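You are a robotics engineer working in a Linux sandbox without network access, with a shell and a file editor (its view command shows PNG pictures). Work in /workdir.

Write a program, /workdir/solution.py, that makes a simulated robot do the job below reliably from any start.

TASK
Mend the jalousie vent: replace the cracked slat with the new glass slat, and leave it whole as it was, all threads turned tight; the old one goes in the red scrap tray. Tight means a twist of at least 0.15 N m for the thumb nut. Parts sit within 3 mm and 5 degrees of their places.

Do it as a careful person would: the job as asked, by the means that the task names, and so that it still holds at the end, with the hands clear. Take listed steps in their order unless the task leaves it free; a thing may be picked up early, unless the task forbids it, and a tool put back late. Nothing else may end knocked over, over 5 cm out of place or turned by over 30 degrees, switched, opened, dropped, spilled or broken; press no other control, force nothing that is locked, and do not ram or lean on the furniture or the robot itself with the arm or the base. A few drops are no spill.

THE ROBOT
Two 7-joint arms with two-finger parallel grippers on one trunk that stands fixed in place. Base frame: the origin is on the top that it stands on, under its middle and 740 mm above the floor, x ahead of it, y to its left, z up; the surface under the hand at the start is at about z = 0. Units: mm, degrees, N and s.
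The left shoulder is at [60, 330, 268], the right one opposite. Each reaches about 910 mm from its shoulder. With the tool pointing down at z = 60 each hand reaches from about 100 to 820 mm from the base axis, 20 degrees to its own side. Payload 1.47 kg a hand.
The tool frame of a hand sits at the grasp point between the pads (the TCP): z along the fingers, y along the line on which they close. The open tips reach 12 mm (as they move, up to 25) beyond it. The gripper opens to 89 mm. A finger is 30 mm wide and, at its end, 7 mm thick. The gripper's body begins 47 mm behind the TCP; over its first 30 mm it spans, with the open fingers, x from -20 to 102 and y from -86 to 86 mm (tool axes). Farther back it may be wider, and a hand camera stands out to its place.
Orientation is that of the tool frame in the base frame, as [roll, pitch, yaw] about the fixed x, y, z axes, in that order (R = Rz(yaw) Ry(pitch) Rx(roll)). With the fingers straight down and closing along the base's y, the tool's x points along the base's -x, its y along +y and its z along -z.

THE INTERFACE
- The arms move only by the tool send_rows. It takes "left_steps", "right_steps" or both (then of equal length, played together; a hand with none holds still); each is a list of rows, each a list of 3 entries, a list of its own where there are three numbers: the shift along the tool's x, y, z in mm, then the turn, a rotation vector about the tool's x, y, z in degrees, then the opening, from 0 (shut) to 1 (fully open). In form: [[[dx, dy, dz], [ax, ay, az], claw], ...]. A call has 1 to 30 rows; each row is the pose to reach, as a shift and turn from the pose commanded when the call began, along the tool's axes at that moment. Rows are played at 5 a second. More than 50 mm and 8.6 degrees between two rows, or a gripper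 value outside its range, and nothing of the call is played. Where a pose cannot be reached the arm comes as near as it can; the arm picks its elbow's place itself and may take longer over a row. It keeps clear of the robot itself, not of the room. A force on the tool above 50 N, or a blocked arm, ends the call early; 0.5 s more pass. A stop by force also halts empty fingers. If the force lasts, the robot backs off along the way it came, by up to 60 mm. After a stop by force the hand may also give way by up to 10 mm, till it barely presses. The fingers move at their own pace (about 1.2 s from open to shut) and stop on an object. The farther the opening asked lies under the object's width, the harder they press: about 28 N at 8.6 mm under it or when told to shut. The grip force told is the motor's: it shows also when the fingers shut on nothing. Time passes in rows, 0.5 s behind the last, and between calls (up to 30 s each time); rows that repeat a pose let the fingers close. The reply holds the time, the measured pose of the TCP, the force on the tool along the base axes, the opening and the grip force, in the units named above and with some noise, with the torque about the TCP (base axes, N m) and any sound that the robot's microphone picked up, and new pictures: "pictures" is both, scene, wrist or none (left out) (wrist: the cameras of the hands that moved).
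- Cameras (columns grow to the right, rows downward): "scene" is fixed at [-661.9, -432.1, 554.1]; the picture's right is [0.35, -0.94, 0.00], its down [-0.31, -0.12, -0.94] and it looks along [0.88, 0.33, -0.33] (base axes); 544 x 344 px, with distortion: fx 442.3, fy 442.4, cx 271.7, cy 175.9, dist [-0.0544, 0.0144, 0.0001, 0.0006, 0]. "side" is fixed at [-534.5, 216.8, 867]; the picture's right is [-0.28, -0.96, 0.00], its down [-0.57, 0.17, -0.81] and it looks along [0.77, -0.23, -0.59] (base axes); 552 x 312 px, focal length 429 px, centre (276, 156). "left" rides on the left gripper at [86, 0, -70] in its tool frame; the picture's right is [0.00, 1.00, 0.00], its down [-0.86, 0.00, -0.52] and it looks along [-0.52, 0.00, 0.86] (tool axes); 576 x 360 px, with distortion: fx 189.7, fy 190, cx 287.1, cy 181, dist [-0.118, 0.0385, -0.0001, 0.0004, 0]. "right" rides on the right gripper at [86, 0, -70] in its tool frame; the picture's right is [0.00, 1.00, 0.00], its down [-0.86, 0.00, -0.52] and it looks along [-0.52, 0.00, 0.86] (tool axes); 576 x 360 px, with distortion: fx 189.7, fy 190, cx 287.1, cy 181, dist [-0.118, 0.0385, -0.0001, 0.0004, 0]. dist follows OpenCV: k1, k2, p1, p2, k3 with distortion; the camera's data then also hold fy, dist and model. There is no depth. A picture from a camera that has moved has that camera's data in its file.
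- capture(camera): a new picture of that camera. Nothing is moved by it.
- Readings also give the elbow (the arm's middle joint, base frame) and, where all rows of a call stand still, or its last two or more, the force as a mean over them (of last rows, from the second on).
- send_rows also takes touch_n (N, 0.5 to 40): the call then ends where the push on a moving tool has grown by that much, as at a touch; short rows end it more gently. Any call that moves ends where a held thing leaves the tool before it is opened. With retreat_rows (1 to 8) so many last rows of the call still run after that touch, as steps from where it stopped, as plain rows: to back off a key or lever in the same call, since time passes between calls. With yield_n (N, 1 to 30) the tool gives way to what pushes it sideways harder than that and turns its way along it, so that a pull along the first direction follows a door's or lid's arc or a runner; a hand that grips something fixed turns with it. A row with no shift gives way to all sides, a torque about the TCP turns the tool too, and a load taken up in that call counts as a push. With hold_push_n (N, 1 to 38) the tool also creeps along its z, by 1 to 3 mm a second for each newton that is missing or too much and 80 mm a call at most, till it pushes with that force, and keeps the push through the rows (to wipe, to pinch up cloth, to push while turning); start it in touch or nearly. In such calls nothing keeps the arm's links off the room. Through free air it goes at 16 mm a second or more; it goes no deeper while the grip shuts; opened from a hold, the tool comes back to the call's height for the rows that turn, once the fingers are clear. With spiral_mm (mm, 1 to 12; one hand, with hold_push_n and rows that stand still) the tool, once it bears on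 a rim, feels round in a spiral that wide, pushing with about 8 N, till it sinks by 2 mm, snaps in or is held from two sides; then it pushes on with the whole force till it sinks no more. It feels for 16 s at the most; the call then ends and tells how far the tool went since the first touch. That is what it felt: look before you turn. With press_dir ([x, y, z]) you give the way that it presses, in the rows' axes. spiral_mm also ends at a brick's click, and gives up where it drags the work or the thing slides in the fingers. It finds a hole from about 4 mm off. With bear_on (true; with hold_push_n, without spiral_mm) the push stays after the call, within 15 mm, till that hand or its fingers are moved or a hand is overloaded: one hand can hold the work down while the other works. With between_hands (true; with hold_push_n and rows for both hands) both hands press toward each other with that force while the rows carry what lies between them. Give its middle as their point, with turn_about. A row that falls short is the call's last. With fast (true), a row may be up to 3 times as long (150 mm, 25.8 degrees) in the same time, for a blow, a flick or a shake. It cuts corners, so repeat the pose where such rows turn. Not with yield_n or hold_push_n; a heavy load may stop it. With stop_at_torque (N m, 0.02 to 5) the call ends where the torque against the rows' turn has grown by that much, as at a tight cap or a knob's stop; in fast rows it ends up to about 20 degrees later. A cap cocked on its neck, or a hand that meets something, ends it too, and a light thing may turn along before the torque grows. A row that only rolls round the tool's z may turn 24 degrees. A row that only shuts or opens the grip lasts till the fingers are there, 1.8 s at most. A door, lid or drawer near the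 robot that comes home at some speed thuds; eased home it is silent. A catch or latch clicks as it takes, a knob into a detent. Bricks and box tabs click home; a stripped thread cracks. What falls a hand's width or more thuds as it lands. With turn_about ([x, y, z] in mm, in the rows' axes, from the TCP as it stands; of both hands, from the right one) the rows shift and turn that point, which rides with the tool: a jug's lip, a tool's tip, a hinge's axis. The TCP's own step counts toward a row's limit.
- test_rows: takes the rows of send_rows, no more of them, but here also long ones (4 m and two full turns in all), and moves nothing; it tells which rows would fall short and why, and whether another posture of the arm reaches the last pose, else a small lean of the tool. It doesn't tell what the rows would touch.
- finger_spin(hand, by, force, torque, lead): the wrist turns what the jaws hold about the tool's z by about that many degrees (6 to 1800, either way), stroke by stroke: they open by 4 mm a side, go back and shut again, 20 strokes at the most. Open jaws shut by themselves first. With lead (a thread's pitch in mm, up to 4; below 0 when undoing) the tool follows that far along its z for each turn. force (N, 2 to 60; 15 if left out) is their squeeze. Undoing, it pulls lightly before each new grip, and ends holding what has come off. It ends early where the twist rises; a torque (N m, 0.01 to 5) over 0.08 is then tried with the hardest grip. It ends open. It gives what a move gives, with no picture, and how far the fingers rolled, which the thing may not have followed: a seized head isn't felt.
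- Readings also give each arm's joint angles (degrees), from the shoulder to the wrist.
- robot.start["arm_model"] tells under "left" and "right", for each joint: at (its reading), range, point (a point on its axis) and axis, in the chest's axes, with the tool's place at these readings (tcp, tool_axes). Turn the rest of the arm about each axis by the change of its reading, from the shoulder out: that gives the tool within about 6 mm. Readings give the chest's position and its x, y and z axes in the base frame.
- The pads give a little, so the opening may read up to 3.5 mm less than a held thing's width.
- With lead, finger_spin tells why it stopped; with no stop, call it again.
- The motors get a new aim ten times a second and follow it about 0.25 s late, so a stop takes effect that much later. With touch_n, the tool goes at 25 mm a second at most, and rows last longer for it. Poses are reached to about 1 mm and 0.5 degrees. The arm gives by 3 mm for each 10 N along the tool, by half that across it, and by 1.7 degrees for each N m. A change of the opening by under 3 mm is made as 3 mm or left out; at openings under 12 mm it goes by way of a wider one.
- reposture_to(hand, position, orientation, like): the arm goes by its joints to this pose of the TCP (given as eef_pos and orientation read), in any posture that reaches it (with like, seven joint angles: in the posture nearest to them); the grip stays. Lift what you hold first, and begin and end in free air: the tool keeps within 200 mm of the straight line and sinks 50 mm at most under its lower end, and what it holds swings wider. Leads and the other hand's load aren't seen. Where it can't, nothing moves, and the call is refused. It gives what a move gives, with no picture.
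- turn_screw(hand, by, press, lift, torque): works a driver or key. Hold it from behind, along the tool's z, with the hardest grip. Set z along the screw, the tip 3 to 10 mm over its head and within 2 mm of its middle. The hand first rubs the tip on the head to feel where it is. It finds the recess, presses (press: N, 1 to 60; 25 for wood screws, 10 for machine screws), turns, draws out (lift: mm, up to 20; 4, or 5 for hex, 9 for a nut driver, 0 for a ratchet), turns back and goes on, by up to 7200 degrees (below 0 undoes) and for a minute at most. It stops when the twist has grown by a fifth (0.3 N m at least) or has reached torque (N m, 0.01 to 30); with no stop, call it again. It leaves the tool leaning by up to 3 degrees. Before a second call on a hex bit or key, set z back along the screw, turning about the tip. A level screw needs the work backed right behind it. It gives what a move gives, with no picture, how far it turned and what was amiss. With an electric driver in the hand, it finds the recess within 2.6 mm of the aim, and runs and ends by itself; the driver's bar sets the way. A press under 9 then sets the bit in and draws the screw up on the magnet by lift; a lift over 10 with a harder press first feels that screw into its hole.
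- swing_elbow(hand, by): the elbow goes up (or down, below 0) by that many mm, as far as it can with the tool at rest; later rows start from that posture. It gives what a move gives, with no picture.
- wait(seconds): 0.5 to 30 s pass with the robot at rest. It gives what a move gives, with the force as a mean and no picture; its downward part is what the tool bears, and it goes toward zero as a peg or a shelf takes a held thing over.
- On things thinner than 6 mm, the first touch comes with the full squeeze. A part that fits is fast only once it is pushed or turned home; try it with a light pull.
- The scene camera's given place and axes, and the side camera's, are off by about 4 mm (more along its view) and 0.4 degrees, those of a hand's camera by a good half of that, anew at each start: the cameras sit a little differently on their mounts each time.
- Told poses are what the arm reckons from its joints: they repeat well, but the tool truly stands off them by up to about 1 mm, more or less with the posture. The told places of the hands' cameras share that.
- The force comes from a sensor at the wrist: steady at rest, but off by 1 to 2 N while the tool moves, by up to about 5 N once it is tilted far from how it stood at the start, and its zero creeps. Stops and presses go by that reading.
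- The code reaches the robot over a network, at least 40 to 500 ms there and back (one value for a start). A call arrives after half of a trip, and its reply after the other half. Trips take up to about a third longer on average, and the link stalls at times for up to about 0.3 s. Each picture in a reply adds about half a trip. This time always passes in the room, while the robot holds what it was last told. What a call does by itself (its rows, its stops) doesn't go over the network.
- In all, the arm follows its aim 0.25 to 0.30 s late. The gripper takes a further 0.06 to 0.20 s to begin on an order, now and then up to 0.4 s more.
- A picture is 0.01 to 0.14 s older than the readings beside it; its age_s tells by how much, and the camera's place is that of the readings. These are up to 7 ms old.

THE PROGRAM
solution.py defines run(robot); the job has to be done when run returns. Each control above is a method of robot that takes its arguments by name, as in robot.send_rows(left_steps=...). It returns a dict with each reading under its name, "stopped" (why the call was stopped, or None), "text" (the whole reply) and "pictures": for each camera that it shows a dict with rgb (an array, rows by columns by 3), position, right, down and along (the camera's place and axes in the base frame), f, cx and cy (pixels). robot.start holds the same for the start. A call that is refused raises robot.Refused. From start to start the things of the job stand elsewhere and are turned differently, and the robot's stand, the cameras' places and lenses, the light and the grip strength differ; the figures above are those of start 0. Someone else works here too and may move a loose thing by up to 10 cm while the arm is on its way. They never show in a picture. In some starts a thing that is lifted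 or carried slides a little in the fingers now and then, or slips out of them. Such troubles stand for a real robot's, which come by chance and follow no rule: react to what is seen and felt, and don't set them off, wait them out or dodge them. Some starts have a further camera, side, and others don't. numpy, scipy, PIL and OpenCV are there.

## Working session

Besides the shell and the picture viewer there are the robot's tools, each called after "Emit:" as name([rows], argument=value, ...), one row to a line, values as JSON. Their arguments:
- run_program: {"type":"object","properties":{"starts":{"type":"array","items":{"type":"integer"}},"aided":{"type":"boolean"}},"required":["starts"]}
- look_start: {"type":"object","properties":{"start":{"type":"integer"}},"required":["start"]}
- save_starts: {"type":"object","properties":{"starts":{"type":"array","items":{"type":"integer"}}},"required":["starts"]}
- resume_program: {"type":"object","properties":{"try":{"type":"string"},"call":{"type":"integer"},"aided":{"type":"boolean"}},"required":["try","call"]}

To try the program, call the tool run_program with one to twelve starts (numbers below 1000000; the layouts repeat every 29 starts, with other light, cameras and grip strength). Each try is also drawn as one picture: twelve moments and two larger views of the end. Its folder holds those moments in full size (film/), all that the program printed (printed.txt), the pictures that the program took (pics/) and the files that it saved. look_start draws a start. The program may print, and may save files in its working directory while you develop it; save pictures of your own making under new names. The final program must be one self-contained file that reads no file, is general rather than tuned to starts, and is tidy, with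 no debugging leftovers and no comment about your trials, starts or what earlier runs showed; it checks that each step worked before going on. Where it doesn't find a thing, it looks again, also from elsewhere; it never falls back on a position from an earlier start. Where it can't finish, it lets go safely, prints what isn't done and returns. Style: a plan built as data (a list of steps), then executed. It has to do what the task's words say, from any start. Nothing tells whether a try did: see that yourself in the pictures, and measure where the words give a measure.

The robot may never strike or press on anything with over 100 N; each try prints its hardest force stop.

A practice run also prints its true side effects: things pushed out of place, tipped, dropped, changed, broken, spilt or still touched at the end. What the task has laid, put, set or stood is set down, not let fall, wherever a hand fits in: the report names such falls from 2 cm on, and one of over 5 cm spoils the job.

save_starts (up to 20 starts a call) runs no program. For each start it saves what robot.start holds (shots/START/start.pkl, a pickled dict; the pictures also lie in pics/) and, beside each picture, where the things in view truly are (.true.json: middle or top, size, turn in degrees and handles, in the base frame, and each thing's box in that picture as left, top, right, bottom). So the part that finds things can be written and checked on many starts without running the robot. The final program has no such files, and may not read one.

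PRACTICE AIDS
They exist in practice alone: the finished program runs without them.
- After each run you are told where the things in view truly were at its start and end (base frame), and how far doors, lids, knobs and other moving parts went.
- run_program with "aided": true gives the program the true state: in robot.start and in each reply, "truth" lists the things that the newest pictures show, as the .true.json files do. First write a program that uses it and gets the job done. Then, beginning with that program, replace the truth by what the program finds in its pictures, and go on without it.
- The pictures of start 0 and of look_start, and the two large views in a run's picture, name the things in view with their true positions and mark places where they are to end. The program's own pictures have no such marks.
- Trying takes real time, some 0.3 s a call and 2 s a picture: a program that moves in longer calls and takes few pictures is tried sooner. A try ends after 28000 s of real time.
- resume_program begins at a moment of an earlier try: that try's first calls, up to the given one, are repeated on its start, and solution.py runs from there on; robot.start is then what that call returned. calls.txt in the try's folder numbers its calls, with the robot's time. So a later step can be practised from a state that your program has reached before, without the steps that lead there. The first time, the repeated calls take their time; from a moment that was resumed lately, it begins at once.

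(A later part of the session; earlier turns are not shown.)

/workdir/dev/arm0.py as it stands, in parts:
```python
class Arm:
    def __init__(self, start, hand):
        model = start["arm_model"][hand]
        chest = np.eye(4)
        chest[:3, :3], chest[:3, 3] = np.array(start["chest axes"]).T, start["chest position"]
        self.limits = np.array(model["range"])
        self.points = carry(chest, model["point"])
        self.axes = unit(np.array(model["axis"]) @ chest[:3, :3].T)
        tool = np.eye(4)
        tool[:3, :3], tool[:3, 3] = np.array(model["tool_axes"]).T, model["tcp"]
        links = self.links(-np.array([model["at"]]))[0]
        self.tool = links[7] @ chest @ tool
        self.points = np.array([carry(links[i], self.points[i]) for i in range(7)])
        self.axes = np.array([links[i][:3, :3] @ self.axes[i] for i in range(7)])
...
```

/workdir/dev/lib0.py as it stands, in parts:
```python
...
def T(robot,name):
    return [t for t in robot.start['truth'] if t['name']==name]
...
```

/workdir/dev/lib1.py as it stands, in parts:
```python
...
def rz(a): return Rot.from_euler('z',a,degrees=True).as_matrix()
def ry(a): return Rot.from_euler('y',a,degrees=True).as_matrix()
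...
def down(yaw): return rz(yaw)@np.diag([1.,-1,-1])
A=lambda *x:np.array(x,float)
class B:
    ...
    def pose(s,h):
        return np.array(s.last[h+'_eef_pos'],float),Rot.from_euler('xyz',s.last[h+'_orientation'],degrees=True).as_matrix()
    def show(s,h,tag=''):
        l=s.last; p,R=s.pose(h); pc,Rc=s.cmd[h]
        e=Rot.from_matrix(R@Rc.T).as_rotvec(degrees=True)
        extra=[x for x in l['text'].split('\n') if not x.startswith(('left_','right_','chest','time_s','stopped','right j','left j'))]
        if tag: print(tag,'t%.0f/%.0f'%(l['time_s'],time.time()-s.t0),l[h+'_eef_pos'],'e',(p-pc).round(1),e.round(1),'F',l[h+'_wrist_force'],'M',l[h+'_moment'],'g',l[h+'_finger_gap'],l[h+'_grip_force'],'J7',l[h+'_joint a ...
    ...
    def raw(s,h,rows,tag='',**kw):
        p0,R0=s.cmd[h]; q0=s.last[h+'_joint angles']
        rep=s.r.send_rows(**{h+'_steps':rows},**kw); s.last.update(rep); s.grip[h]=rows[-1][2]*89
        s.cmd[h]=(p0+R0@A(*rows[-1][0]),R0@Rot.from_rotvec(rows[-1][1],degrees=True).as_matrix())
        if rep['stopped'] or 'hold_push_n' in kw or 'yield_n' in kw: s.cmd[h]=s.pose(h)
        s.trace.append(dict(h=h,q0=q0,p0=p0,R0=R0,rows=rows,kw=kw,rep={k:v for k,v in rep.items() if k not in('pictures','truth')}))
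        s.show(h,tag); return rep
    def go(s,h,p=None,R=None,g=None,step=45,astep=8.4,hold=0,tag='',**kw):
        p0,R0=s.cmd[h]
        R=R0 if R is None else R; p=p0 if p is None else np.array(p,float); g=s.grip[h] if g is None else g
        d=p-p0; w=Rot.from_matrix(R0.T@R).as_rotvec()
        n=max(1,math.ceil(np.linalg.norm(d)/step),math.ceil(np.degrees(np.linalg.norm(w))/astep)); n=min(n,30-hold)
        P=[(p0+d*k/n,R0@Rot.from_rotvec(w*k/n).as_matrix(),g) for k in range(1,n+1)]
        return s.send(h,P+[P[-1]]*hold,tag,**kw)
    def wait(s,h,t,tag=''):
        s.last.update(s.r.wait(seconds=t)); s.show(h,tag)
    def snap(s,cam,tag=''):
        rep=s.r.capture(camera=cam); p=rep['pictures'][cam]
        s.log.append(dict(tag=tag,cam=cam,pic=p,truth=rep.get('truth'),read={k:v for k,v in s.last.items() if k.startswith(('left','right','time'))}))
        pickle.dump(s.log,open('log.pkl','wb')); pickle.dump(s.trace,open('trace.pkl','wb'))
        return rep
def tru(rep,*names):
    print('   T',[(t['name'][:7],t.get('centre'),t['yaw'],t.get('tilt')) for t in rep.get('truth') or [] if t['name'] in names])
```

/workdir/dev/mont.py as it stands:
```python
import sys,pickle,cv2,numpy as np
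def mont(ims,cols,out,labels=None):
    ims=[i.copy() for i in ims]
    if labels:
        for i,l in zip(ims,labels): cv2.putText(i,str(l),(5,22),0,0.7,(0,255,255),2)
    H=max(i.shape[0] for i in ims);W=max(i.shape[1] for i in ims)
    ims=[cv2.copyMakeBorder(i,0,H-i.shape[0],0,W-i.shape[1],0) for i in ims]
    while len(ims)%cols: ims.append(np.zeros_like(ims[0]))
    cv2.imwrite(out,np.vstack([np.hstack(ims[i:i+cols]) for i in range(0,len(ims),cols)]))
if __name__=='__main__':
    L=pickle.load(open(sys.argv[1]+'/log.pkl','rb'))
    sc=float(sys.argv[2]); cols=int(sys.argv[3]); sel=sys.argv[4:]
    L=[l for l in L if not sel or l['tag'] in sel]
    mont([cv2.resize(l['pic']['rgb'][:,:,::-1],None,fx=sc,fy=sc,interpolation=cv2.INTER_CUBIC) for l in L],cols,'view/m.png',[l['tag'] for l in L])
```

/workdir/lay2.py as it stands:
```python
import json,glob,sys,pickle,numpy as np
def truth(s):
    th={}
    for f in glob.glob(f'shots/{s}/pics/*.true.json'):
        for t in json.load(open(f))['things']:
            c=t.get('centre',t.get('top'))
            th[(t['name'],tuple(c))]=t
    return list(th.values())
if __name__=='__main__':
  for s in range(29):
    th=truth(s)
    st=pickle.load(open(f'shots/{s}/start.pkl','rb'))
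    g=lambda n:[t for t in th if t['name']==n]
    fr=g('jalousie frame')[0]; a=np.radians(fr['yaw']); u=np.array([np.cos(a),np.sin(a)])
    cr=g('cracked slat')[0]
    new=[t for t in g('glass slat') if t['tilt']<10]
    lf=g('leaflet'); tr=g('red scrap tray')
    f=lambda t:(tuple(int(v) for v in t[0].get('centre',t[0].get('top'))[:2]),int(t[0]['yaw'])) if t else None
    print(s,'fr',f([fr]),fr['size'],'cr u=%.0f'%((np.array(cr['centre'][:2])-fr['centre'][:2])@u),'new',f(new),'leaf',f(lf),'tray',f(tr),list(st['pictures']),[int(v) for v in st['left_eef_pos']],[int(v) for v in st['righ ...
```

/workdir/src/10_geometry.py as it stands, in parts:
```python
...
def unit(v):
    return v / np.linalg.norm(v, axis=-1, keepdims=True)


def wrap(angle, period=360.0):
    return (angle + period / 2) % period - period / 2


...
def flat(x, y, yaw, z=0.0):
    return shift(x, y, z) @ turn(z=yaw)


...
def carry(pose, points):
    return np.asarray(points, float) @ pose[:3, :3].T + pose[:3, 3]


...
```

View /workdir/view/m.png

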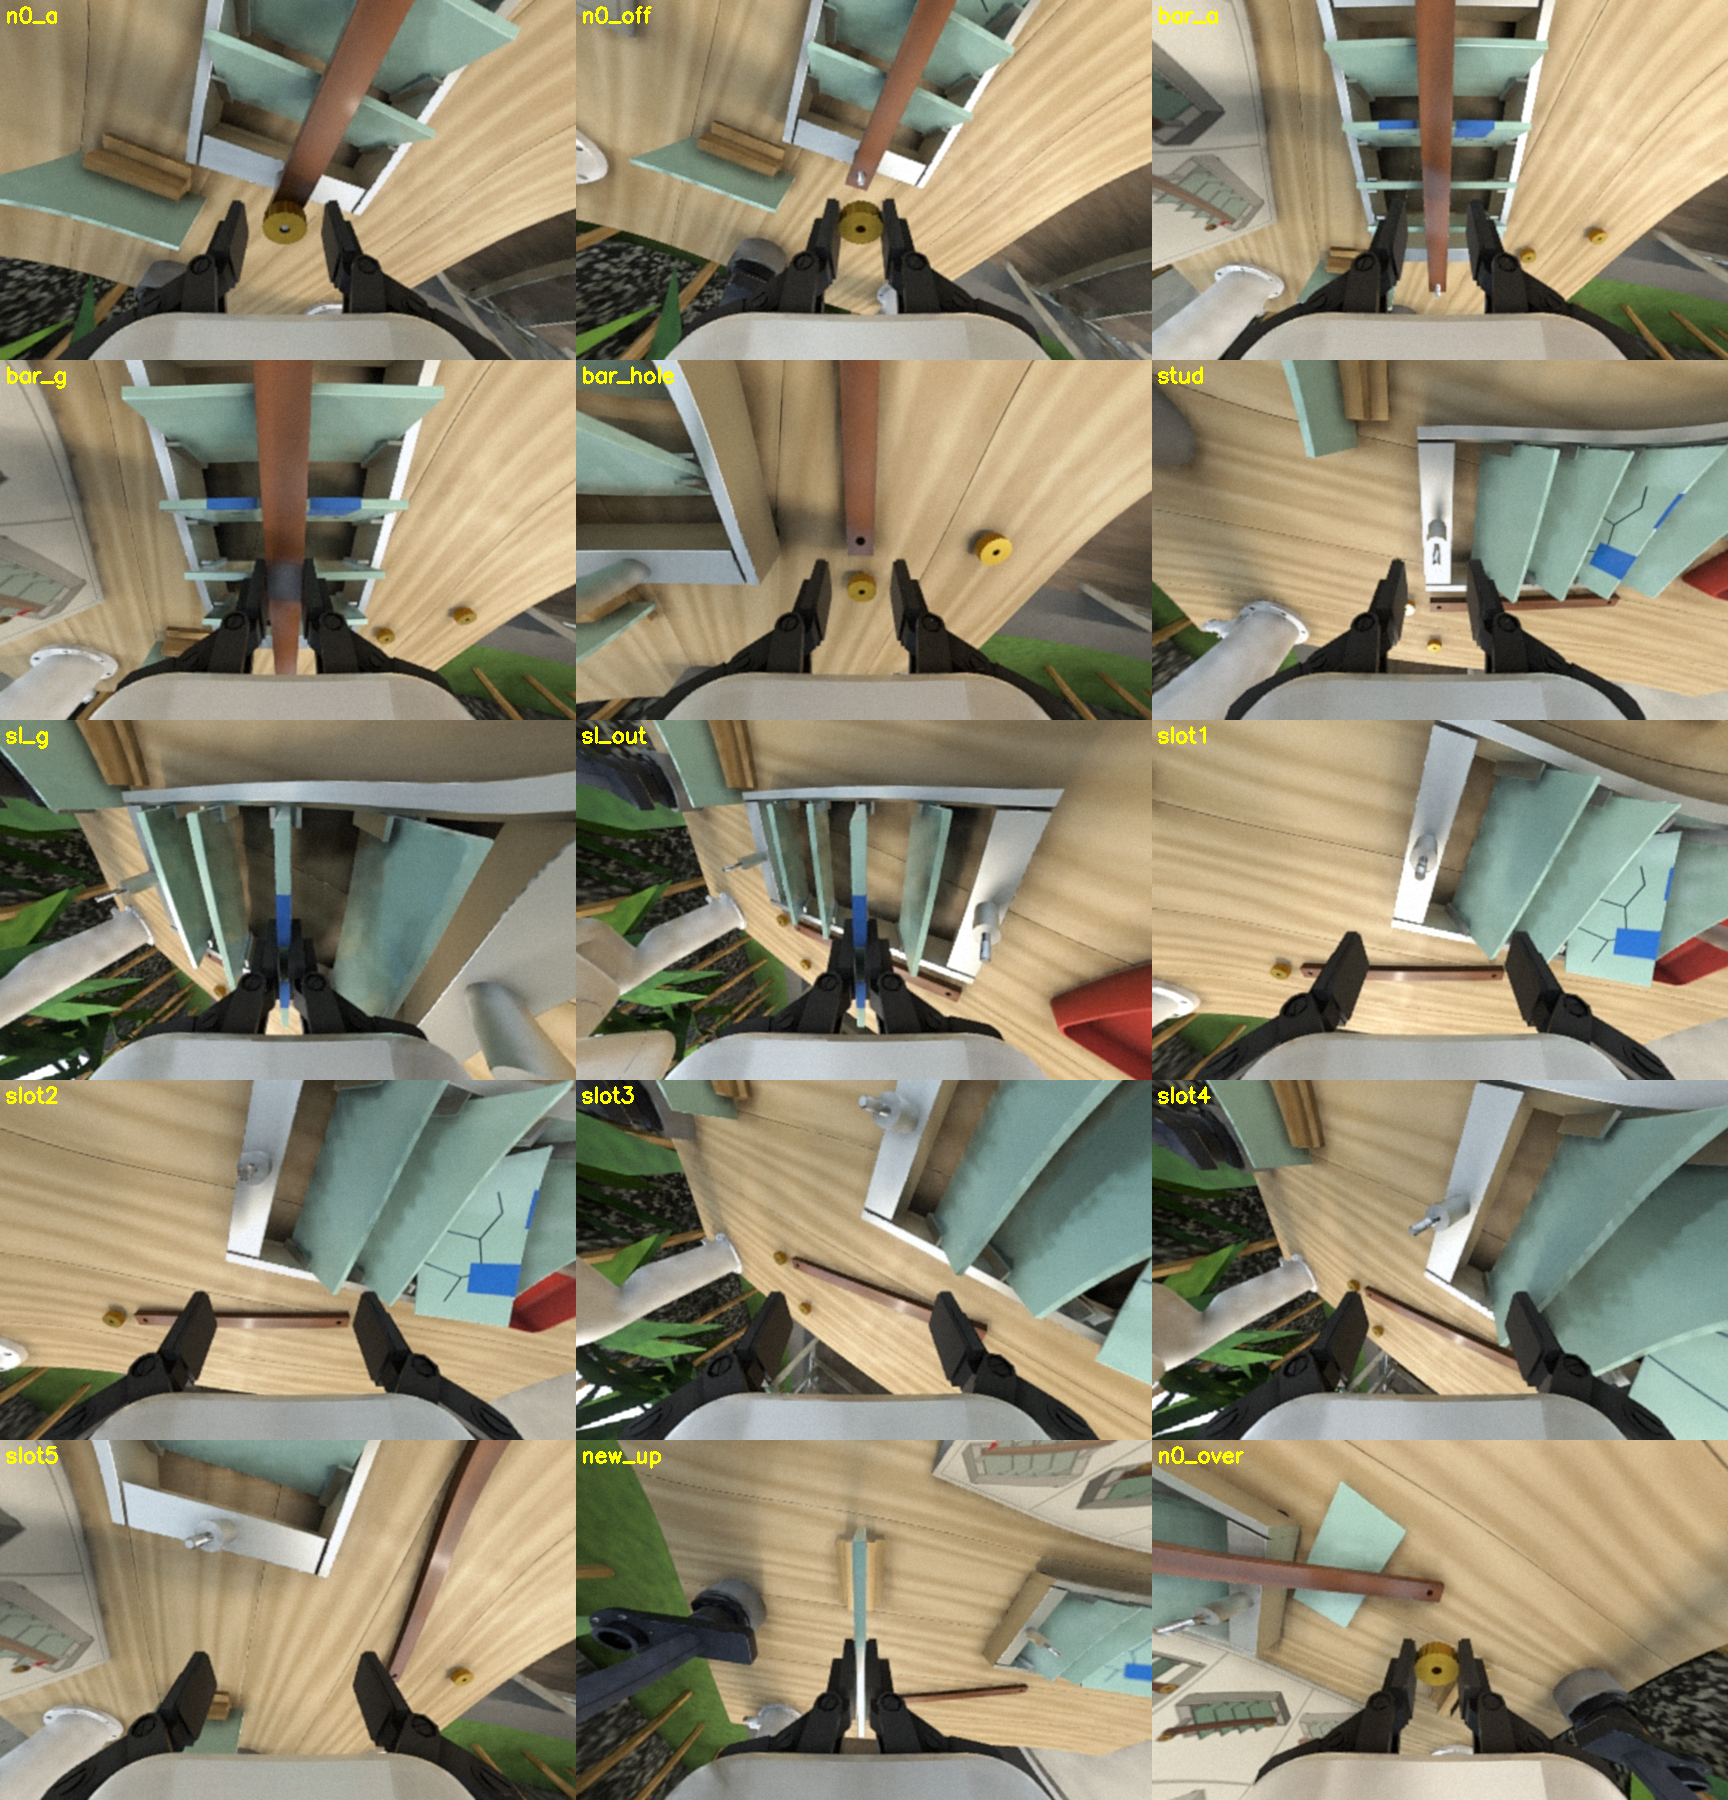

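```bash
cd /workdir && python3 - <<'E'
import pickle,cv2,sys,numpy as np
sys.path.insert(0,'dev')
from mont import mont
L={l['tag']:l for l in pickle.load(open('runs/006_start15/log.pkl','rb'))}
L0={l['tag']:l for l in pickle.load(open('runs/006_start0/log.pkl','rb'))}
def crop(l,x,y,w=140,h=100,s=5): return cv2.resize(l['pic']['rgb'][y:y+h,x:x+w,::-1],None,fx=s,fy=s,interpolation=cv2.INTER_CUBIC)
ims=[crop(L['sl_g'],215,50),crop(L['sl_g'],320,55),crop(L['slot1'],300,10),crop(L['slot4'],340,0),crop(L['bar_g'],140,55),crop(L['slot1'],250,150)]
mont(ims,2,'view/m.png')
st=pickle.load(open('shots/0/start.pkl','rb')); print(st['arm_model']['right']['range'],st['arm_model']['left']['range'])
E
```

```text
[[-175.0, 175.0], [-116.0, 118.0], [-175.0, 175.0], [-3.0, 181.0], [-175.0, 175.0], [-95.0, 178.0], [-175.0, 175.0]] [[-175.0, 175.0], [-116.0, 118.0], [-175.0, 175.0], [-3.0, 181.0], [-175.0, 175.0], [-95.0, 178.0], [-175.0, 175.0]]
```

View /workdir/view/m.png

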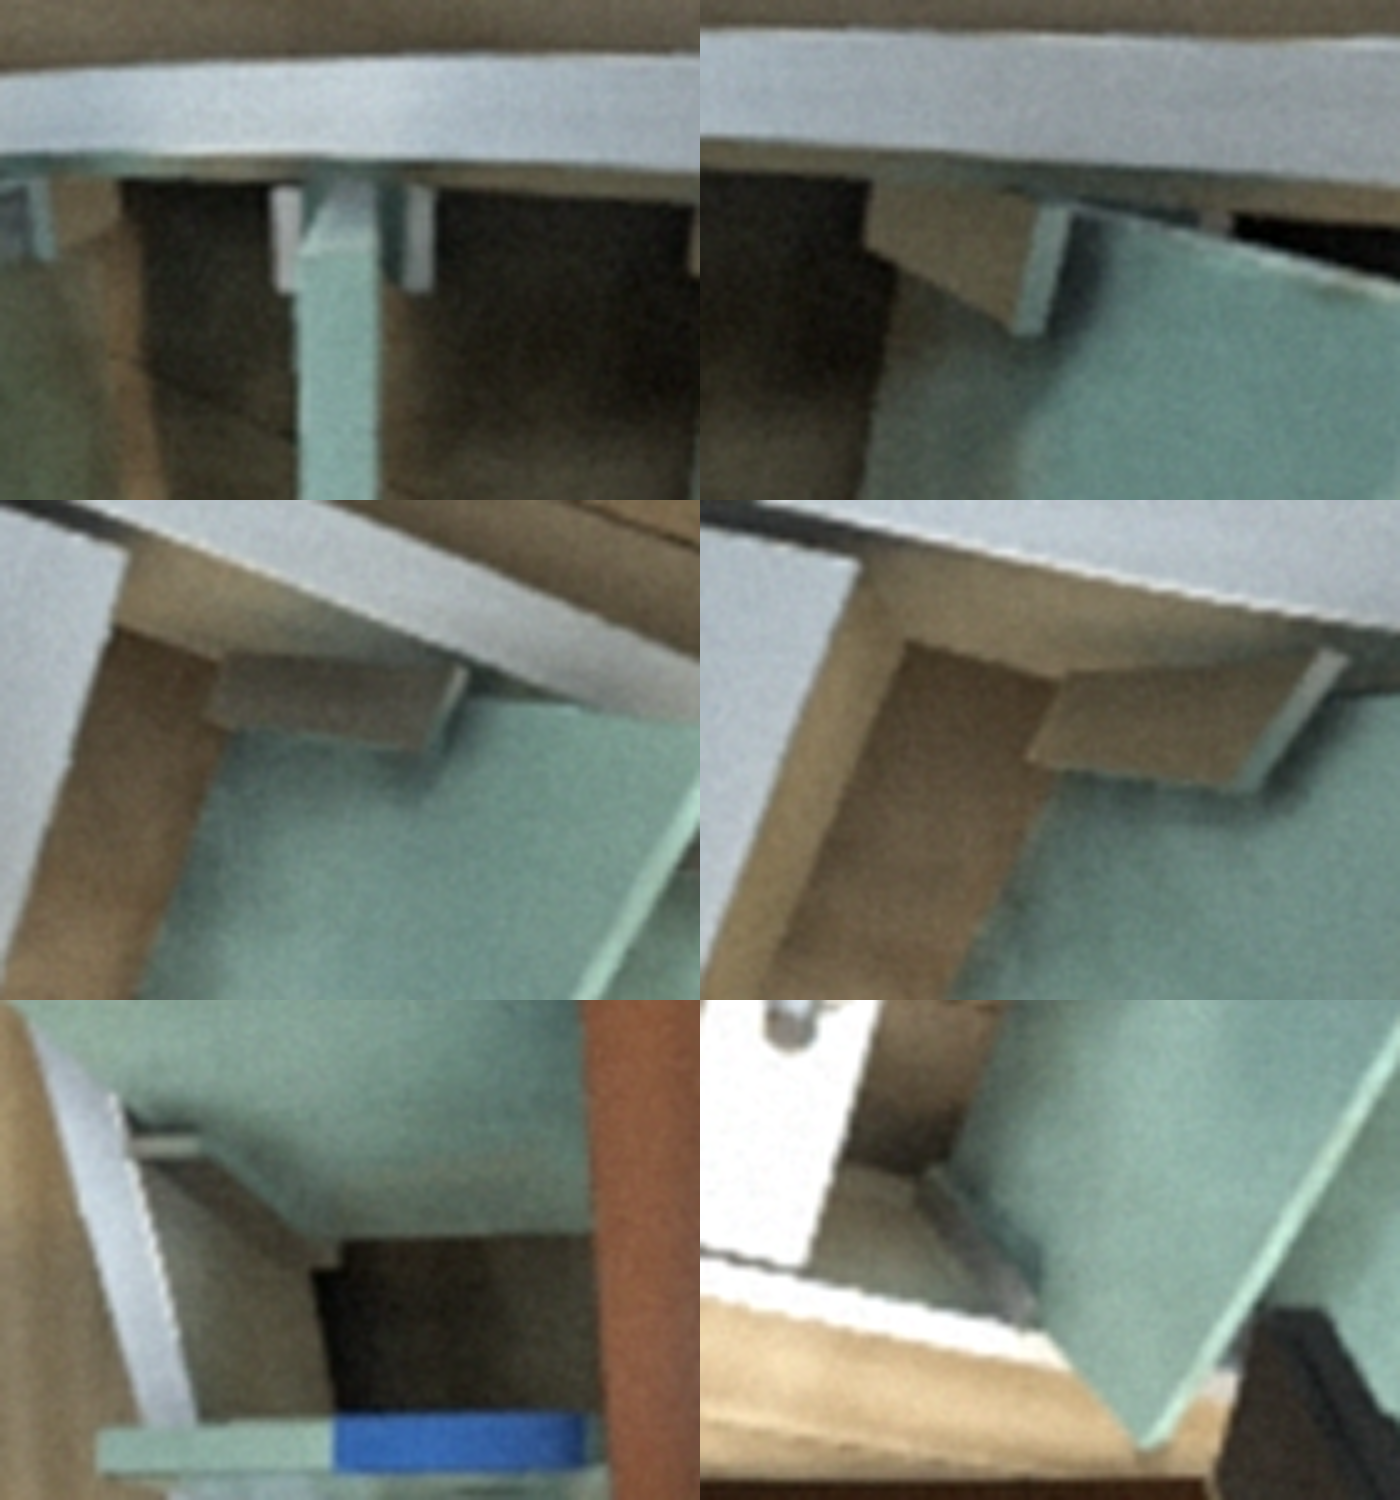

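```bash
cd /workdir && cat > src/30_arm.py <<'E'


# ---------------------------------------------------------------- the arms

HANDS = ("left", "right")
OTHER = {"left": "right", "right": "left"}
OUTWARD = {"left": 1.0, "right": -1.0}

# Balls that cover the upright right arm: link, then x, y, z from the shoulder, then the radius.
ARM_BALLS = np.array([
    (0, 0, 0, -258, 66), (0, 0, 0, -188, 50), (0, 0, 0, -118, 50), (1, 0, 0, -58, 52), (1, 0, 0, 0, 56),
    (2, 0, 80, 0, 58), (2, 0, 72, 72, 54), (2, 0, 25, 142, 52), (3, 0, 0, 212, 48), (3, 40, 0, 282, 54),
    (4, 52, -85, 293, 52), (4, 10, -75, 347, 50), (4, -25, -15, 392, 48), (4, -25, 0, 452, 44),
    (5, -25, 0, 512, 44), (5, -25, 0, 572, 44), (5, -25, -25, 635, 44), (6, -50, 20, 635, 44),
    (6, -101, 0, 627, 46), (6, -101, 0, 702, 42)], float)
# Balls that cover the gripper's body and its camera, in the tool frame.
HAND_BALLS = np.array([
    (0, 0, -140, 42), (0, 0, -100, 44), (0, 28, -82, 30), (0, -28, -82, 30), (86, 0, -72, 20), (55, 0, -110, 16),
    (-40, 0, -105, 26)], float)
FOOT = 5
FOREARM = 13


class Arm:
    """The kinematics of one arm. All methods work on many postures at once."""

    def __init__(self, start, hand):
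        model = start["arm_model"][hand]
        chest, tool = np.eye(4), np.eye(4)
        chest[:3, :3], chest[:3, 3] = np.transpose(start["chest axes"]), start["chest position"]
        tool[:3, :3], tool[:3, 3] = np.transpose(model["tool_axes"]), model["tcp"]
        self.side = OUTWARD[hand]
        self.limits = np.array(model["range"])
        self.set_joints(carry(chest, model["point"]), unit(np.array(model["axis"]) @ chest[:3, :3].T))
        upright = self.links(-np.array([model["at"]]))[0]
        self.tool = upright[7] @ chest @ tool
        self.set_joints(*self.joint_lines(upright))
        self.shoulder = vec(*self.points[0, :2], self.points[1, 2])
        self.ball_links = np.r_[ARM_BALLS[:, 0].astype(int), [7] * len(HAND_BALLS)]
        self.ball_points = np.r_[self.shoulder + ARM_BALLS[:, 1:4] * (1, -self.side, 1), carry(self.tool, HAND_BALLS[:, :3])]
        self.ball_radii = np.r_[ARM_BALLS[:, 4], HAND_BALLS[:, 3]]

    def set_joints(self, points, axes):
        self.points, self.axes = points, axes
        self.twists = np.zeros((7, 4, 4))
        self.twists[:, :3, :3] = np.cross(np.eye(3), axes[:, None])
        self.twists[:, :3, 3] = np.cross(points, axes)

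    def joint_lines(self, links):
        turns = links[..., :7, :3, :3]
        return (turns @ self.points[..., None])[..., 0] + links[..., :7, :3, 3], (turns @ self.axes[..., None])[..., 0]

    def links(self, joints):
        angle = np.radians(joints)[..., None, None]
        links = np.tile(np.eye(4), (len(joints), 8, 1, 1))
        links[:, 1:] += np.sin(angle) * self.twists + (1 - np.cos(angle)) * (self.twists @ self.twists)
        for i in range(2, 8):
            links[:, i] = links[:, i - 1] @ links[:, i]
        return links

    def poses(self, joints):
        return self.links(joints)[:, 7] @ self.tool

    def follow(self, joints, poses, rounds):
        """Moves toward the poses with the least joint motion, as the robot does. Also gives the miss."""
        for done in range(rounds + 1):
            links = self.links(joints)
            tool = links[:, 7] @ self.tool
            spin = 0.5 * np.cross(tool[:, :3, :3], poses[..., :3, :3], axisa=-2, axisb=-2).sum(axis=1)
            error = np.concatenate([(poses[..., :3, 3] - tool[:, :3, 3]) / 300, spin], axis=1)
            if done == rounds:
                flipped = np.sum(tool[:, :3, :3] * poses[..., :3, :3], axis=(1, 2)) < 2
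                return joints, 300 * np.linalg.norm(error, axis=1) + 1000 * flipped
            points, axes = self.joint_lines(links)
            moves = np.concatenate([np.cross(axes, tool[:, None, :3, 3] - points) / 300, axes], axis=2)
            step = np.degrees(moves @ np.linalg.solve(moves.transpose(0, 2, 1) @ moves + 1e-3 * np.eye(6), error[..., None]))[..., 0]
            joints = joints + step / np.maximum(1, np.abs(step).max(axis=1, keepdims=True) / 20)

    def postures(self, poses):
        """Several postures for each pose, with the elbow in different places. Gives them and their poses' numbers."""
        swings = vec(-75, -50, -25, 0, 25, 50, 75)
        number, swing = np.repeat(np.arange(len(poses)), len(swings)), np.tile(swings, len(poses))
        wrist = poses[number, :3, 3] - 247 * poses[number, :3, 2] - self.shoulder
        joints = np.tile(vec(0, 20, 0, 105, 0, 55, 0), (len(number), 1))
        joints[:, 0] = self.axes[0, 2] * (np.degrees(np.arctan2(wrist[:, 1], wrist[:, 0])) + 0.7 * swing)
        joints[:, 2] = -self.axes[2, 2] * swing
        now, wanted = self.poses(joints), poses[number]
        roll = np.sum(np.cross(now[:, :3, 0], wanted[:, :3, 0]) * wanted[:, :3, 2], axis=1)
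        joints[:, 6] = self.axes[6, 2] * np.degrees(np.arctan2(roll, np.sum(now[:, :3, 0] * wanted[:, :3, 0], axis=1)))
        joints, miss = self.follow(joints, wanted, 14)
        return wrap(joints[miss < 0.5]), number[miss < 0.5]

    def balls(self, joints):
        links = self.links(joints)[:, self.ball_links]
        return (links[..., :3, :3] @ self.ball_points[..., None])[..., 0] + links[..., :3, 3]
E
cat > dev/t_arm.py <<'E'
import pickle,time,sys
for f in ['00_head','10_geometry','30_arm']: exec(open(f'/workdir/src/{f}.py').read())
np.set_printoptions(precision=1,suppress=True,linewidth=150)
st=pickle.load(open('shots/0/start.pkl','rb'))
for h in HANDS:
    a=Arm(st,h); print(a.shoulder,a.axes[:,2],a.axes[:,1])
    q=np.array([st[h+'_joint angles']]); print(a.poses(q)[0,:3,3],st[h+'_eef_pos'])
    for P in [flat(450,a.side*200,-a.side*20,120)@DOWN, flat(470,a.side*330,0,430)@DOWN,flat(230,a.side*50,90,100)@DOWN,flat(700,a.side*100,-a.side*20,120)@DOWN]:
        J,n=a.postures(P[None]); print(np.c_[J,a.balls(J)[:,9]])
P=np.array([flat(300+x*3,-100,x*3,120)@DOWN for x in range(100)]); t=time.time(); J,n=a.postures(P); print(time.time()-t,len(J))
E
python3 dev/t_arm.py; python3 - <<'E'
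import sys; sys.path.insert(0,'/workdir')
import os; os.chdir('/workdir')
from lay2 import truth
print(sorted(set((t['name'],t.get('centre',t.get('top'))[2]) for s in range(29) for t in truth(s))))
E
```

```text
[ 60.  330.1 267.9] [-1.  0. -1.  0. -1.  0. -1.] [0. 1. 0. 1. 0. 1. 0.]
[436.2 155.1 272.5] [436.7, 154.8, 272.9]
[[ 93.   -6.4 -74.3 138.2  -8.9  43.9   5.2  99.4 348.9 549.3]
 [ 68.4  -2.7 -49.9 138.3  -3.   43.5   0.8  92.9 329.9 550.8]
 [ 42.2  -1.9 -23.7 138.4  -1.1  43.4  -0.7  90.8 323.8 551. ]
 [ 18.4  -1.8  -0.  138.4  -0.   43.4  -1.5  89.6 320.2 551. ]
 [ -5.3  -1.9  23.7 138.4   1.1  43.4  -2.4  88.4 316.6 551. ]
 [-31.5  -2.7  49.9 138.4   3.   43.4  -3.8  86.4 310.4 550.8]
 [-55.5  -6.3  73.8 138.2   8.7  43.8  -8.1  80.5 292.2 549.4]]
[[ 106.9   22.2 -124.5   93.5   18.4   99.   -16.7   66.5  238.5  537.5]
 [  57.4  -16.   -46.5   94.   -11.6   97.    10.6   56.8  388.9  546.6]
 [  26.8  -11.   -22.8   94.2   -4.3   95.9    3.9   51.3  351.9  551.8]
 [   0.   -10.    -0.    94.3   -0.    95.7    0.    50.4  330.1  552.6]
 [ -26.8  -11.    22.8   94.2    4.3   95.9   -3.9   51.2  308.3  551.8]
 [ -57.4  -16.    46.5   94.    11.6   97.   -10.5   56.8  271.3  546.6]
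 [-106.9   22.2  124.5   93.5  -18.4   99.    16.8   66.7  421.8  537.5]]
[[-176.    25.4 -122.7  154.3   31.    44.4  125.4  -43.4  303.7  532. ]
 [ 106.7  -21.9  -50.3  154.8  -25.2   42.4  167.6  112.8  399.3  539.1]
 [  81.9  -16.   -24.3  155.6  -10.3   39.5  156.5   70.3  374.7  549. ]
 [  58.7  -14.7   -0.   155.8   -0.    38.9  148.7   42.9  358.3  550.8]
 [  35.5  -16.    24.3  155.6   10.3   39.5  141.    15.6  341.5  549. ]
 [  10.8  -21.9   50.3  154.8   25.2   42.4  129.8  -25.8  315.2  539.1]
 [ -66.5   25.4  122.7  154.3  -31.    44.5  172.1  131.3  409.7  531.9]]
[[ 40.1  55.4 -38.2  60.5  32.1  73.6 -14.1 267.1 188.1 402.3]
 [ 37.   53.5 -31.7  60.9  26.3  72.  -11.8 269.8 198.2 408.3]
 [ 29.8  50.7 -17.7  61.5  14.5  69.8  -6.8 276.4 220.3 417. ]
 [ 19.8  49.4  -0.   61.8  -0.   68.8  -0.2 286.  248.8 420.9]
 [  9.8  50.7  17.7  61.5 -14.5  69.8   6.4 296.7 276.9 417. ]
 [  2.5  53.5  31.7  60.9 -26.3  72.1  11.4 305.7 298.2 408.3]
 [ -0.5  55.4  38.2  60.5 -32.1  73.6  13.6 310.1 307.6 402.3]]
[  59.8 -329.9  267.9] [ 1.  0.  1. -0.  1. -0.  1.] [0. 1. 0. 1. 0. 1. 0.]
[ 424.  -185.1  268.4] [424.1, -185.1, 268.7]
[[ -55.2   -6.    73.4  138.2    8.3   43.8   -7.9   80.9 -293.1  549.5]
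 [ -31.5   -2.7   49.9  138.3    3.    43.5   -3.9   86.5 -310.4  550.8]
 [  -5.3   -1.9   23.7  138.3    1.1   43.4   -2.4   88.5 -316.4  551. ]
 [  18.4   -1.7    0.   138.3    0.    43.4   -1.6   89.7 -320.   551. ]
 [  42.1   -1.9  -23.7  138.3   -1.1   43.4   -0.8   90.9 -323.5  551. ]
 [  68.4   -2.7  -49.9  138.3   -3.    43.5    0.7   92.9 -329.6  550.8]
 [  92.1   -6.   -73.5  138.2   -8.4   43.8    4.7   98.8 -346.8  549.5]]
[[-106.8   22.2  124.4   93.5  -18.4   99.    16.7   66.7 -421.3  537.6]
 [ -57.4  -15.9   46.6   93.9   11.6   97.   -10.5   57.  -271.4  546.6]
 [ -26.8  -10.9   22.9   94.2    4.2   95.9   -3.9   51.4 -308.3  551.8]
 [  -0.    -9.9    0.    94.2    0.    95.7   -0.    50.6 -329.9  552.6]
 [  26.8  -10.9  -22.9   94.2   -4.2   95.9    3.8   51.4 -351.6  551.8]
 [  57.4  -15.9  -46.6   93.9  -11.6   97.    10.5   56.9 -388.4  546.6]
 [ 106.8   22.2 -124.4   93.5   18.4   99.   -16.7   66.7 -238.6  537.6]]
[[ -66.6   25.4  122.7  154.3  -31.    44.5   -8.   131.1 -409.7  531.9]
 [  10.8  -21.9   50.3  154.8   25.2   42.5  -50.2  -26.2 -315.   539. ]
 [  35.5  -16.    24.3  155.7   10.3   39.5  -39.    15.3 -341.4  549. ]
 [  58.7  -14.7    0.   155.8    0.    38.9  -31.3   42.6 -358.2  550.8]
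 [  81.9  -16.   -24.3  155.7  -10.3   39.5  -23.6   70.1 -374.7  549. ]
 [ 106.6  -21.9  -50.2  154.8  -25.2   42.4  -12.4  112.7 -399.4  539. ]
 [-176.    25.4 -122.7  154.3   31.    44.5  -54.6  -43.8 -303.4  531.9]]
[[  -0.5   55.4   38.2   60.4  -32.1   73.6   13.6  310.1 -307.4  402.1]
 [   2.6   53.6   31.7   60.8  -26.3   72.1   11.3  305.7 -297.9  408. ]
 [   9.8   50.8   17.7   61.4  -14.5   69.8    6.3  296.8 -276.7  416.8]
 [  19.8   49.5    0.    61.7    0.    68.8   -0.3  286.1 -248.7  420.7]
 [  29.7   50.8  -17.7   61.4   14.5   69.8   -6.8  276.5 -220.2  416.8]
 [  37.    53.6  -31.7   60.8   26.4   72.1  -11.8  269.9 -198.2  408. ]
 [  40.    55.4  -38.2   60.4   32.1   73.6  -14.1  267.2 -188.1  402.1]]
0.03965401649475098 700
[('cracked slat', 44.0), ('glass slat', 44.0), ('glass slat', 48.0), ('jalousie frame', 53.0), ('keeper bar', 87.0), ('leaflet', 128.0), ('leaflet', 133.0), ('red scrap tray', 4.0), ('scrap tray', 18.0), ('slat holder', 17.0), ('thumb nut', 100.0)]
```

```bash
cd /workdir && cat > dev/e5.py <<'E'
import os,sys,builtins
LOG=open('log.txt','w')
def print(*a): builtins.print(*a,file=LOG,flush=True)
NS={}
for f in ['00_head','10_geometry','30_arm']: exec(open(f'/workdir/src/{f}.py').read(),NS)
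def run(robot):
    n=int(os.getcwd().split('start')[-1])
    b=B(robot); h='right'
    if n%29: return repost(robot,b)
    mode=n//29
    tr=robot.start['truth']
    nuts=sorted([A(*t['centre']) for t in tr if t['name']=='thumb nut'],key=lambda p:p[0])
    c=(nuts[0]+nuts[1])/2; c[2]=0; d=nuts[1]-nuts[0]; yaw=math.degrees(math.atan2(d[1],d[0])); F=rz(yaw)
    P=lambda u,v,z:c+F@A(u,v,z)
    b.go('left',[450,400,400],None)
    up=A(0,0,1)
    spots=[A(300,-200,0),A(370,-300,0)]
    def stroke(turn,lead,g,tag='',**kw):
        n=math.ceil(abs(turn)/24)
        rows=[[[0,0,0],[0,0,0],g/89]]+[[[0,0,lead*turn*k/n/360],[0,0,turn*k/n],g/89] for k in range(1,n+1)]
        return b.raw(h,rows,tag,**kw)
    def back(turn,tag=''):
        n=math.ceil(abs(turn)/24)
        b.raw(h,[[[0,0,0],[0,0,0],36/89]]+[[[0,0,0],[0,0,turn*k/n],36/89] for k in range(1,n+1)],tag)
    def still(tag,**kw):
        g=b.grip[h]/89; rep=b.raw(h,[[[0,0,0],[0,0,0],g]]*2,tag,**kw); return rep
    for i,u in enumerate((-145,145)):
        b.go(h,P(u,0,180),down(35),g=50)
        if i==0:
            for k,y in enumerate((35,125,-55)): b.go(h,None,down(y),hold=2); b.snap(h,'cal%d'%k)
            b.go(h,None,down(35))
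        b.go(h,P(u,0,120),tag='at'); back(132)
        for k in range(9):
            stroke(-264,1,20,'st' if k in(0,8) else '')
            if k<8: back(264)
        p0,R0=b.pose(h)
        b.go(h,b.cmd[h][0]+up*15,touch_n=5,step=3,tag='pull'); b.snap(h,'off')
        if mode<3:
            offs=[[(0,0),(0.5,0),(0,0.5),(-1,0),(0,-1),(1.5,0),(0,1.5),(-1.5,-1.5)],[(2,0),(0,2),(-2,0),(0,-2),(3,0),(0,3),(-2.5,-2.5)],[(1,1),(-1,1),(1,-1),(2,2),(-3,0),(0,-3),(4,0)]][mode]
            for o in offs:
                q=p0+A(*o,0); b.go(h,q+up*14,R0,hold=2,tag='== %s over'%(o,)); b.snap(h,'over%s'%(o,))
                b.go(h,q+up*1,touch_n=3,step=1.5,tag='touch')
                if b.pose(h)[0][2]>p0[2]+4:
                    still('spiral',hold_push_n=8 if mode<2 else 4,spiral_mm=5 if mode else 3)
                print('   at',(b.pose(h)[0]-p0).round(1)); tru(b.snap(h,'in%s'%(o,)),'thumb nut','jalousie frame')
                b.go(h,b.pose(h)[0]+up*14,step=5,tag='up')
            return
        b.go(h,b.cmd[h][0]+up*30,down(35))
        b.go(h,spots[i]+up*170); b.go(h,spots[i]+up*36); b.go(h,spots[i]+up*22,touch_n=3,step=3,tag='set')
        b.go(h,g=45); b.go(h,spots[i]+up*170)
    b.go(h,P(0,0,150),down(yaw),g=40); b.snap(h,'bar_a')
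    ug=0 if mode!=4 else 60
    b.go(h,P(ug,0,140)); b.go(h,P(ug,0,108),touch_n=4,tag='bar'); b.go(h,g=10,tag='grip'); b.snap(h,'bar_g')
    p0,R0=b.pose(h)
    b.go(h,p0+up*36,step=5,tag='lift'); b.snap(h,'bar_up')
    if mode<5:
        for o in [(0,0,0),(1,0,0),(0,1,0),(-1.5,0,0),(0,-1.5,0),(2,2,0),(0,0,0.4),(0,0,-0.7),(1,-1,1),(-3,0,0)]:
            q=p0+F@A(o[0],o[1],0); b.go(h,q+up*32,rz(o[2])@R0,hold=2,tag='== %s over'%(o,)); b.snap(h,'over%s'%(o,))
            b.go(h,q+up*10,touch_n=3,step=2,tag='touch')
            if b.pose(h)[0][2]>p0[2]+20:
                still('spiral',hold_push_n=6,spiral_mm=4)
            print('   at',(F.T@(b.pose(h)[0]-p0)).round(1)); tru(b.snap(h,'in%s'%(o,)),'keeper bar','jalousie frame')
            b.go(h,A(*b.pose(h)[0][:2],p0[2]+34),step=5,tag='up')
        return
    b.go(h,P(0,0,170))
    bs=P(40,-150,0)
    b.go(h,bs+up*170); b.go(h,bs+up*36); b.go(h,bs+up*22,touch_n=3,step=3,tag='set'); b.go(h,g=40); b.snap(h,'bar_set'); b.go(h,bs+up*170)
    Rs=F@ry(31); zs=Rs[:,2]; cs=P(28.8,0,44.3)
    al=20
    Rg=Rs@down(90)@ry(-al)
    print(robot.test_rows(right_steps=[[[0,0,0],[0,0,0],0.5]])['text'][:50])
    b.go(h,cs+zs*90,Rg,g=16,tag='hover'); b.snap(h,'sl_a')
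    b.go(h,cs+zs*43,touch_n=4,step=5,tag='sl'); b.snap(h,'sl_b'); b.go(h,g=0,tag='grip'); b.snap(h,'sl_g')
    p0,R0=b.pose(h)
    b.go(h,p0+zs*55,step=8,tag='out'); tru(b.snap(h,'sl_out'),'cracked slat','jalousie frame')
    for o in ([(0,0),(1,0),(2,0),(3,0),(4,0),(-1,0),(-2,0),(-3,0),(-4,0),(-5,0)] if mode==5 else [(0,1.5),(0,-1.5),(0,3),(0,-3),(0,4.5),(0,-4.5),(0,6)]):
        q=p0+Rs@A(o[0],o[1],0); b.go(h,q+zs*55,R0,hold=2,tag='== %s over'%(o,))
        b.go(h,q-zs*4,touch_n=3,step=4,tag='touch')
        print('   at',(Rs.T@(b.pose(h)[0]-p0)).round(1)); tru(b.snap(h,'in%s'%(o,)),'cracked slat','jalousie frame')
        b.go(h,q+zs*55,step=10)
    b.go(h,P(40,-260,200)); b.go(h,P(40,-260,100),F@down(90)); b.go(h,P(40,-260,75),touch_n=3,step=3); b.go(h,g=40); b.go(h,P(40,-260,200))
    for k,(p,R) in enumerate([(cs+zs*55,Rs@down(90)),(cs+zs*55+F@A(0,-25,0),Rs@down(90)),(P(40,-20,125),F@down(90)),(P(-60,0,150),F@down(0)),(P(0,50,130),F@down(0)),(cs+zs*70,Rs@down(-90))]):
        b.go(h,p+up*40,R,g=89); b.go(h,p,hold=2,tag='slot'); b.snap(h,'slot%d'%k); b.go(h,p+up*40)
def repost(robot,b):
    flat,DOWN,turn=NS['flat'],NS['DOWN'],NS['turn']
    arms={h:NS['Arm'](robot.start,h) for h in('left','right')}
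    def rep(h,P,pick,tag):
        J,_=arms[h].postures(P[None]); q=J[np.argmin(np.abs(J[:,2]-pick))]; q0=np.array(b.last[h+'_joint angles']); t0=b.last['time_s']
        try:
            r=robot.reposture_to(hand=h,position=list(map(float,P[:3,3])),orientation=list(map(float,Rot.from_matrix(P[:3,:3]).as_euler('xyz',degrees=True))),like=list(map(float,q)))
        except robot.Refused as e:
            print('REFUSED',tag,e); return
        b.last.update(r); b.cmd[h]=(P[:3,3],P[:3,:3]); b.show(h,tag); print('   dq',(q-q0).round(0),'dt %.1f'%(r['time_s']-t0),'got-like',(np.array(r[h+'_joint angles'])-q).round(1))
    for h in arms:
        p,R=b.pose(h); b.go(h,A(p[0],p[1],max(p[2],380)),tag='up')
    for h,s in (('left',1),('right',-1)):
        rep(h,flat(470,s*330,0,430)@DOWN,0,'park'); b.wait(h,0.5,'w'); b.go(h,b.cmd[h][0]+A(0,0,5),tag='row'); b.snap(h,'park')
    for c in robot.start['pictures']:
        if c in('scene','side'): b.snap(c,'park')
    for h,s in (('left',1),('right',-1)):
        rep(h,flat(480,s*200,s*90,430)@DOWN@turn(y=20),0,'s1'); b.snap(h,'s1')
        rep(h,flat(480,s*200,-s*90,430)@DOWN@turn(y=20),-25*s,'s2'); b.snap(h,'s2')
        rep(h,flat(500,s*150,-s*20,400)@DOWN@turn(y=35),25*s,'s3'); b.snap(h,'s3')
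        rep(h,flat(500,s*150,-s*20,400)@DOWN@turn(y=35),-50*s,'same')
        rep(h,flat(450,s*520,s*25,380)@DOWN,0,'out'); b.snap(h,'out')
E
cat dev/lib1.py dev/e5.py > solution.py
```

```text
(no output)
```

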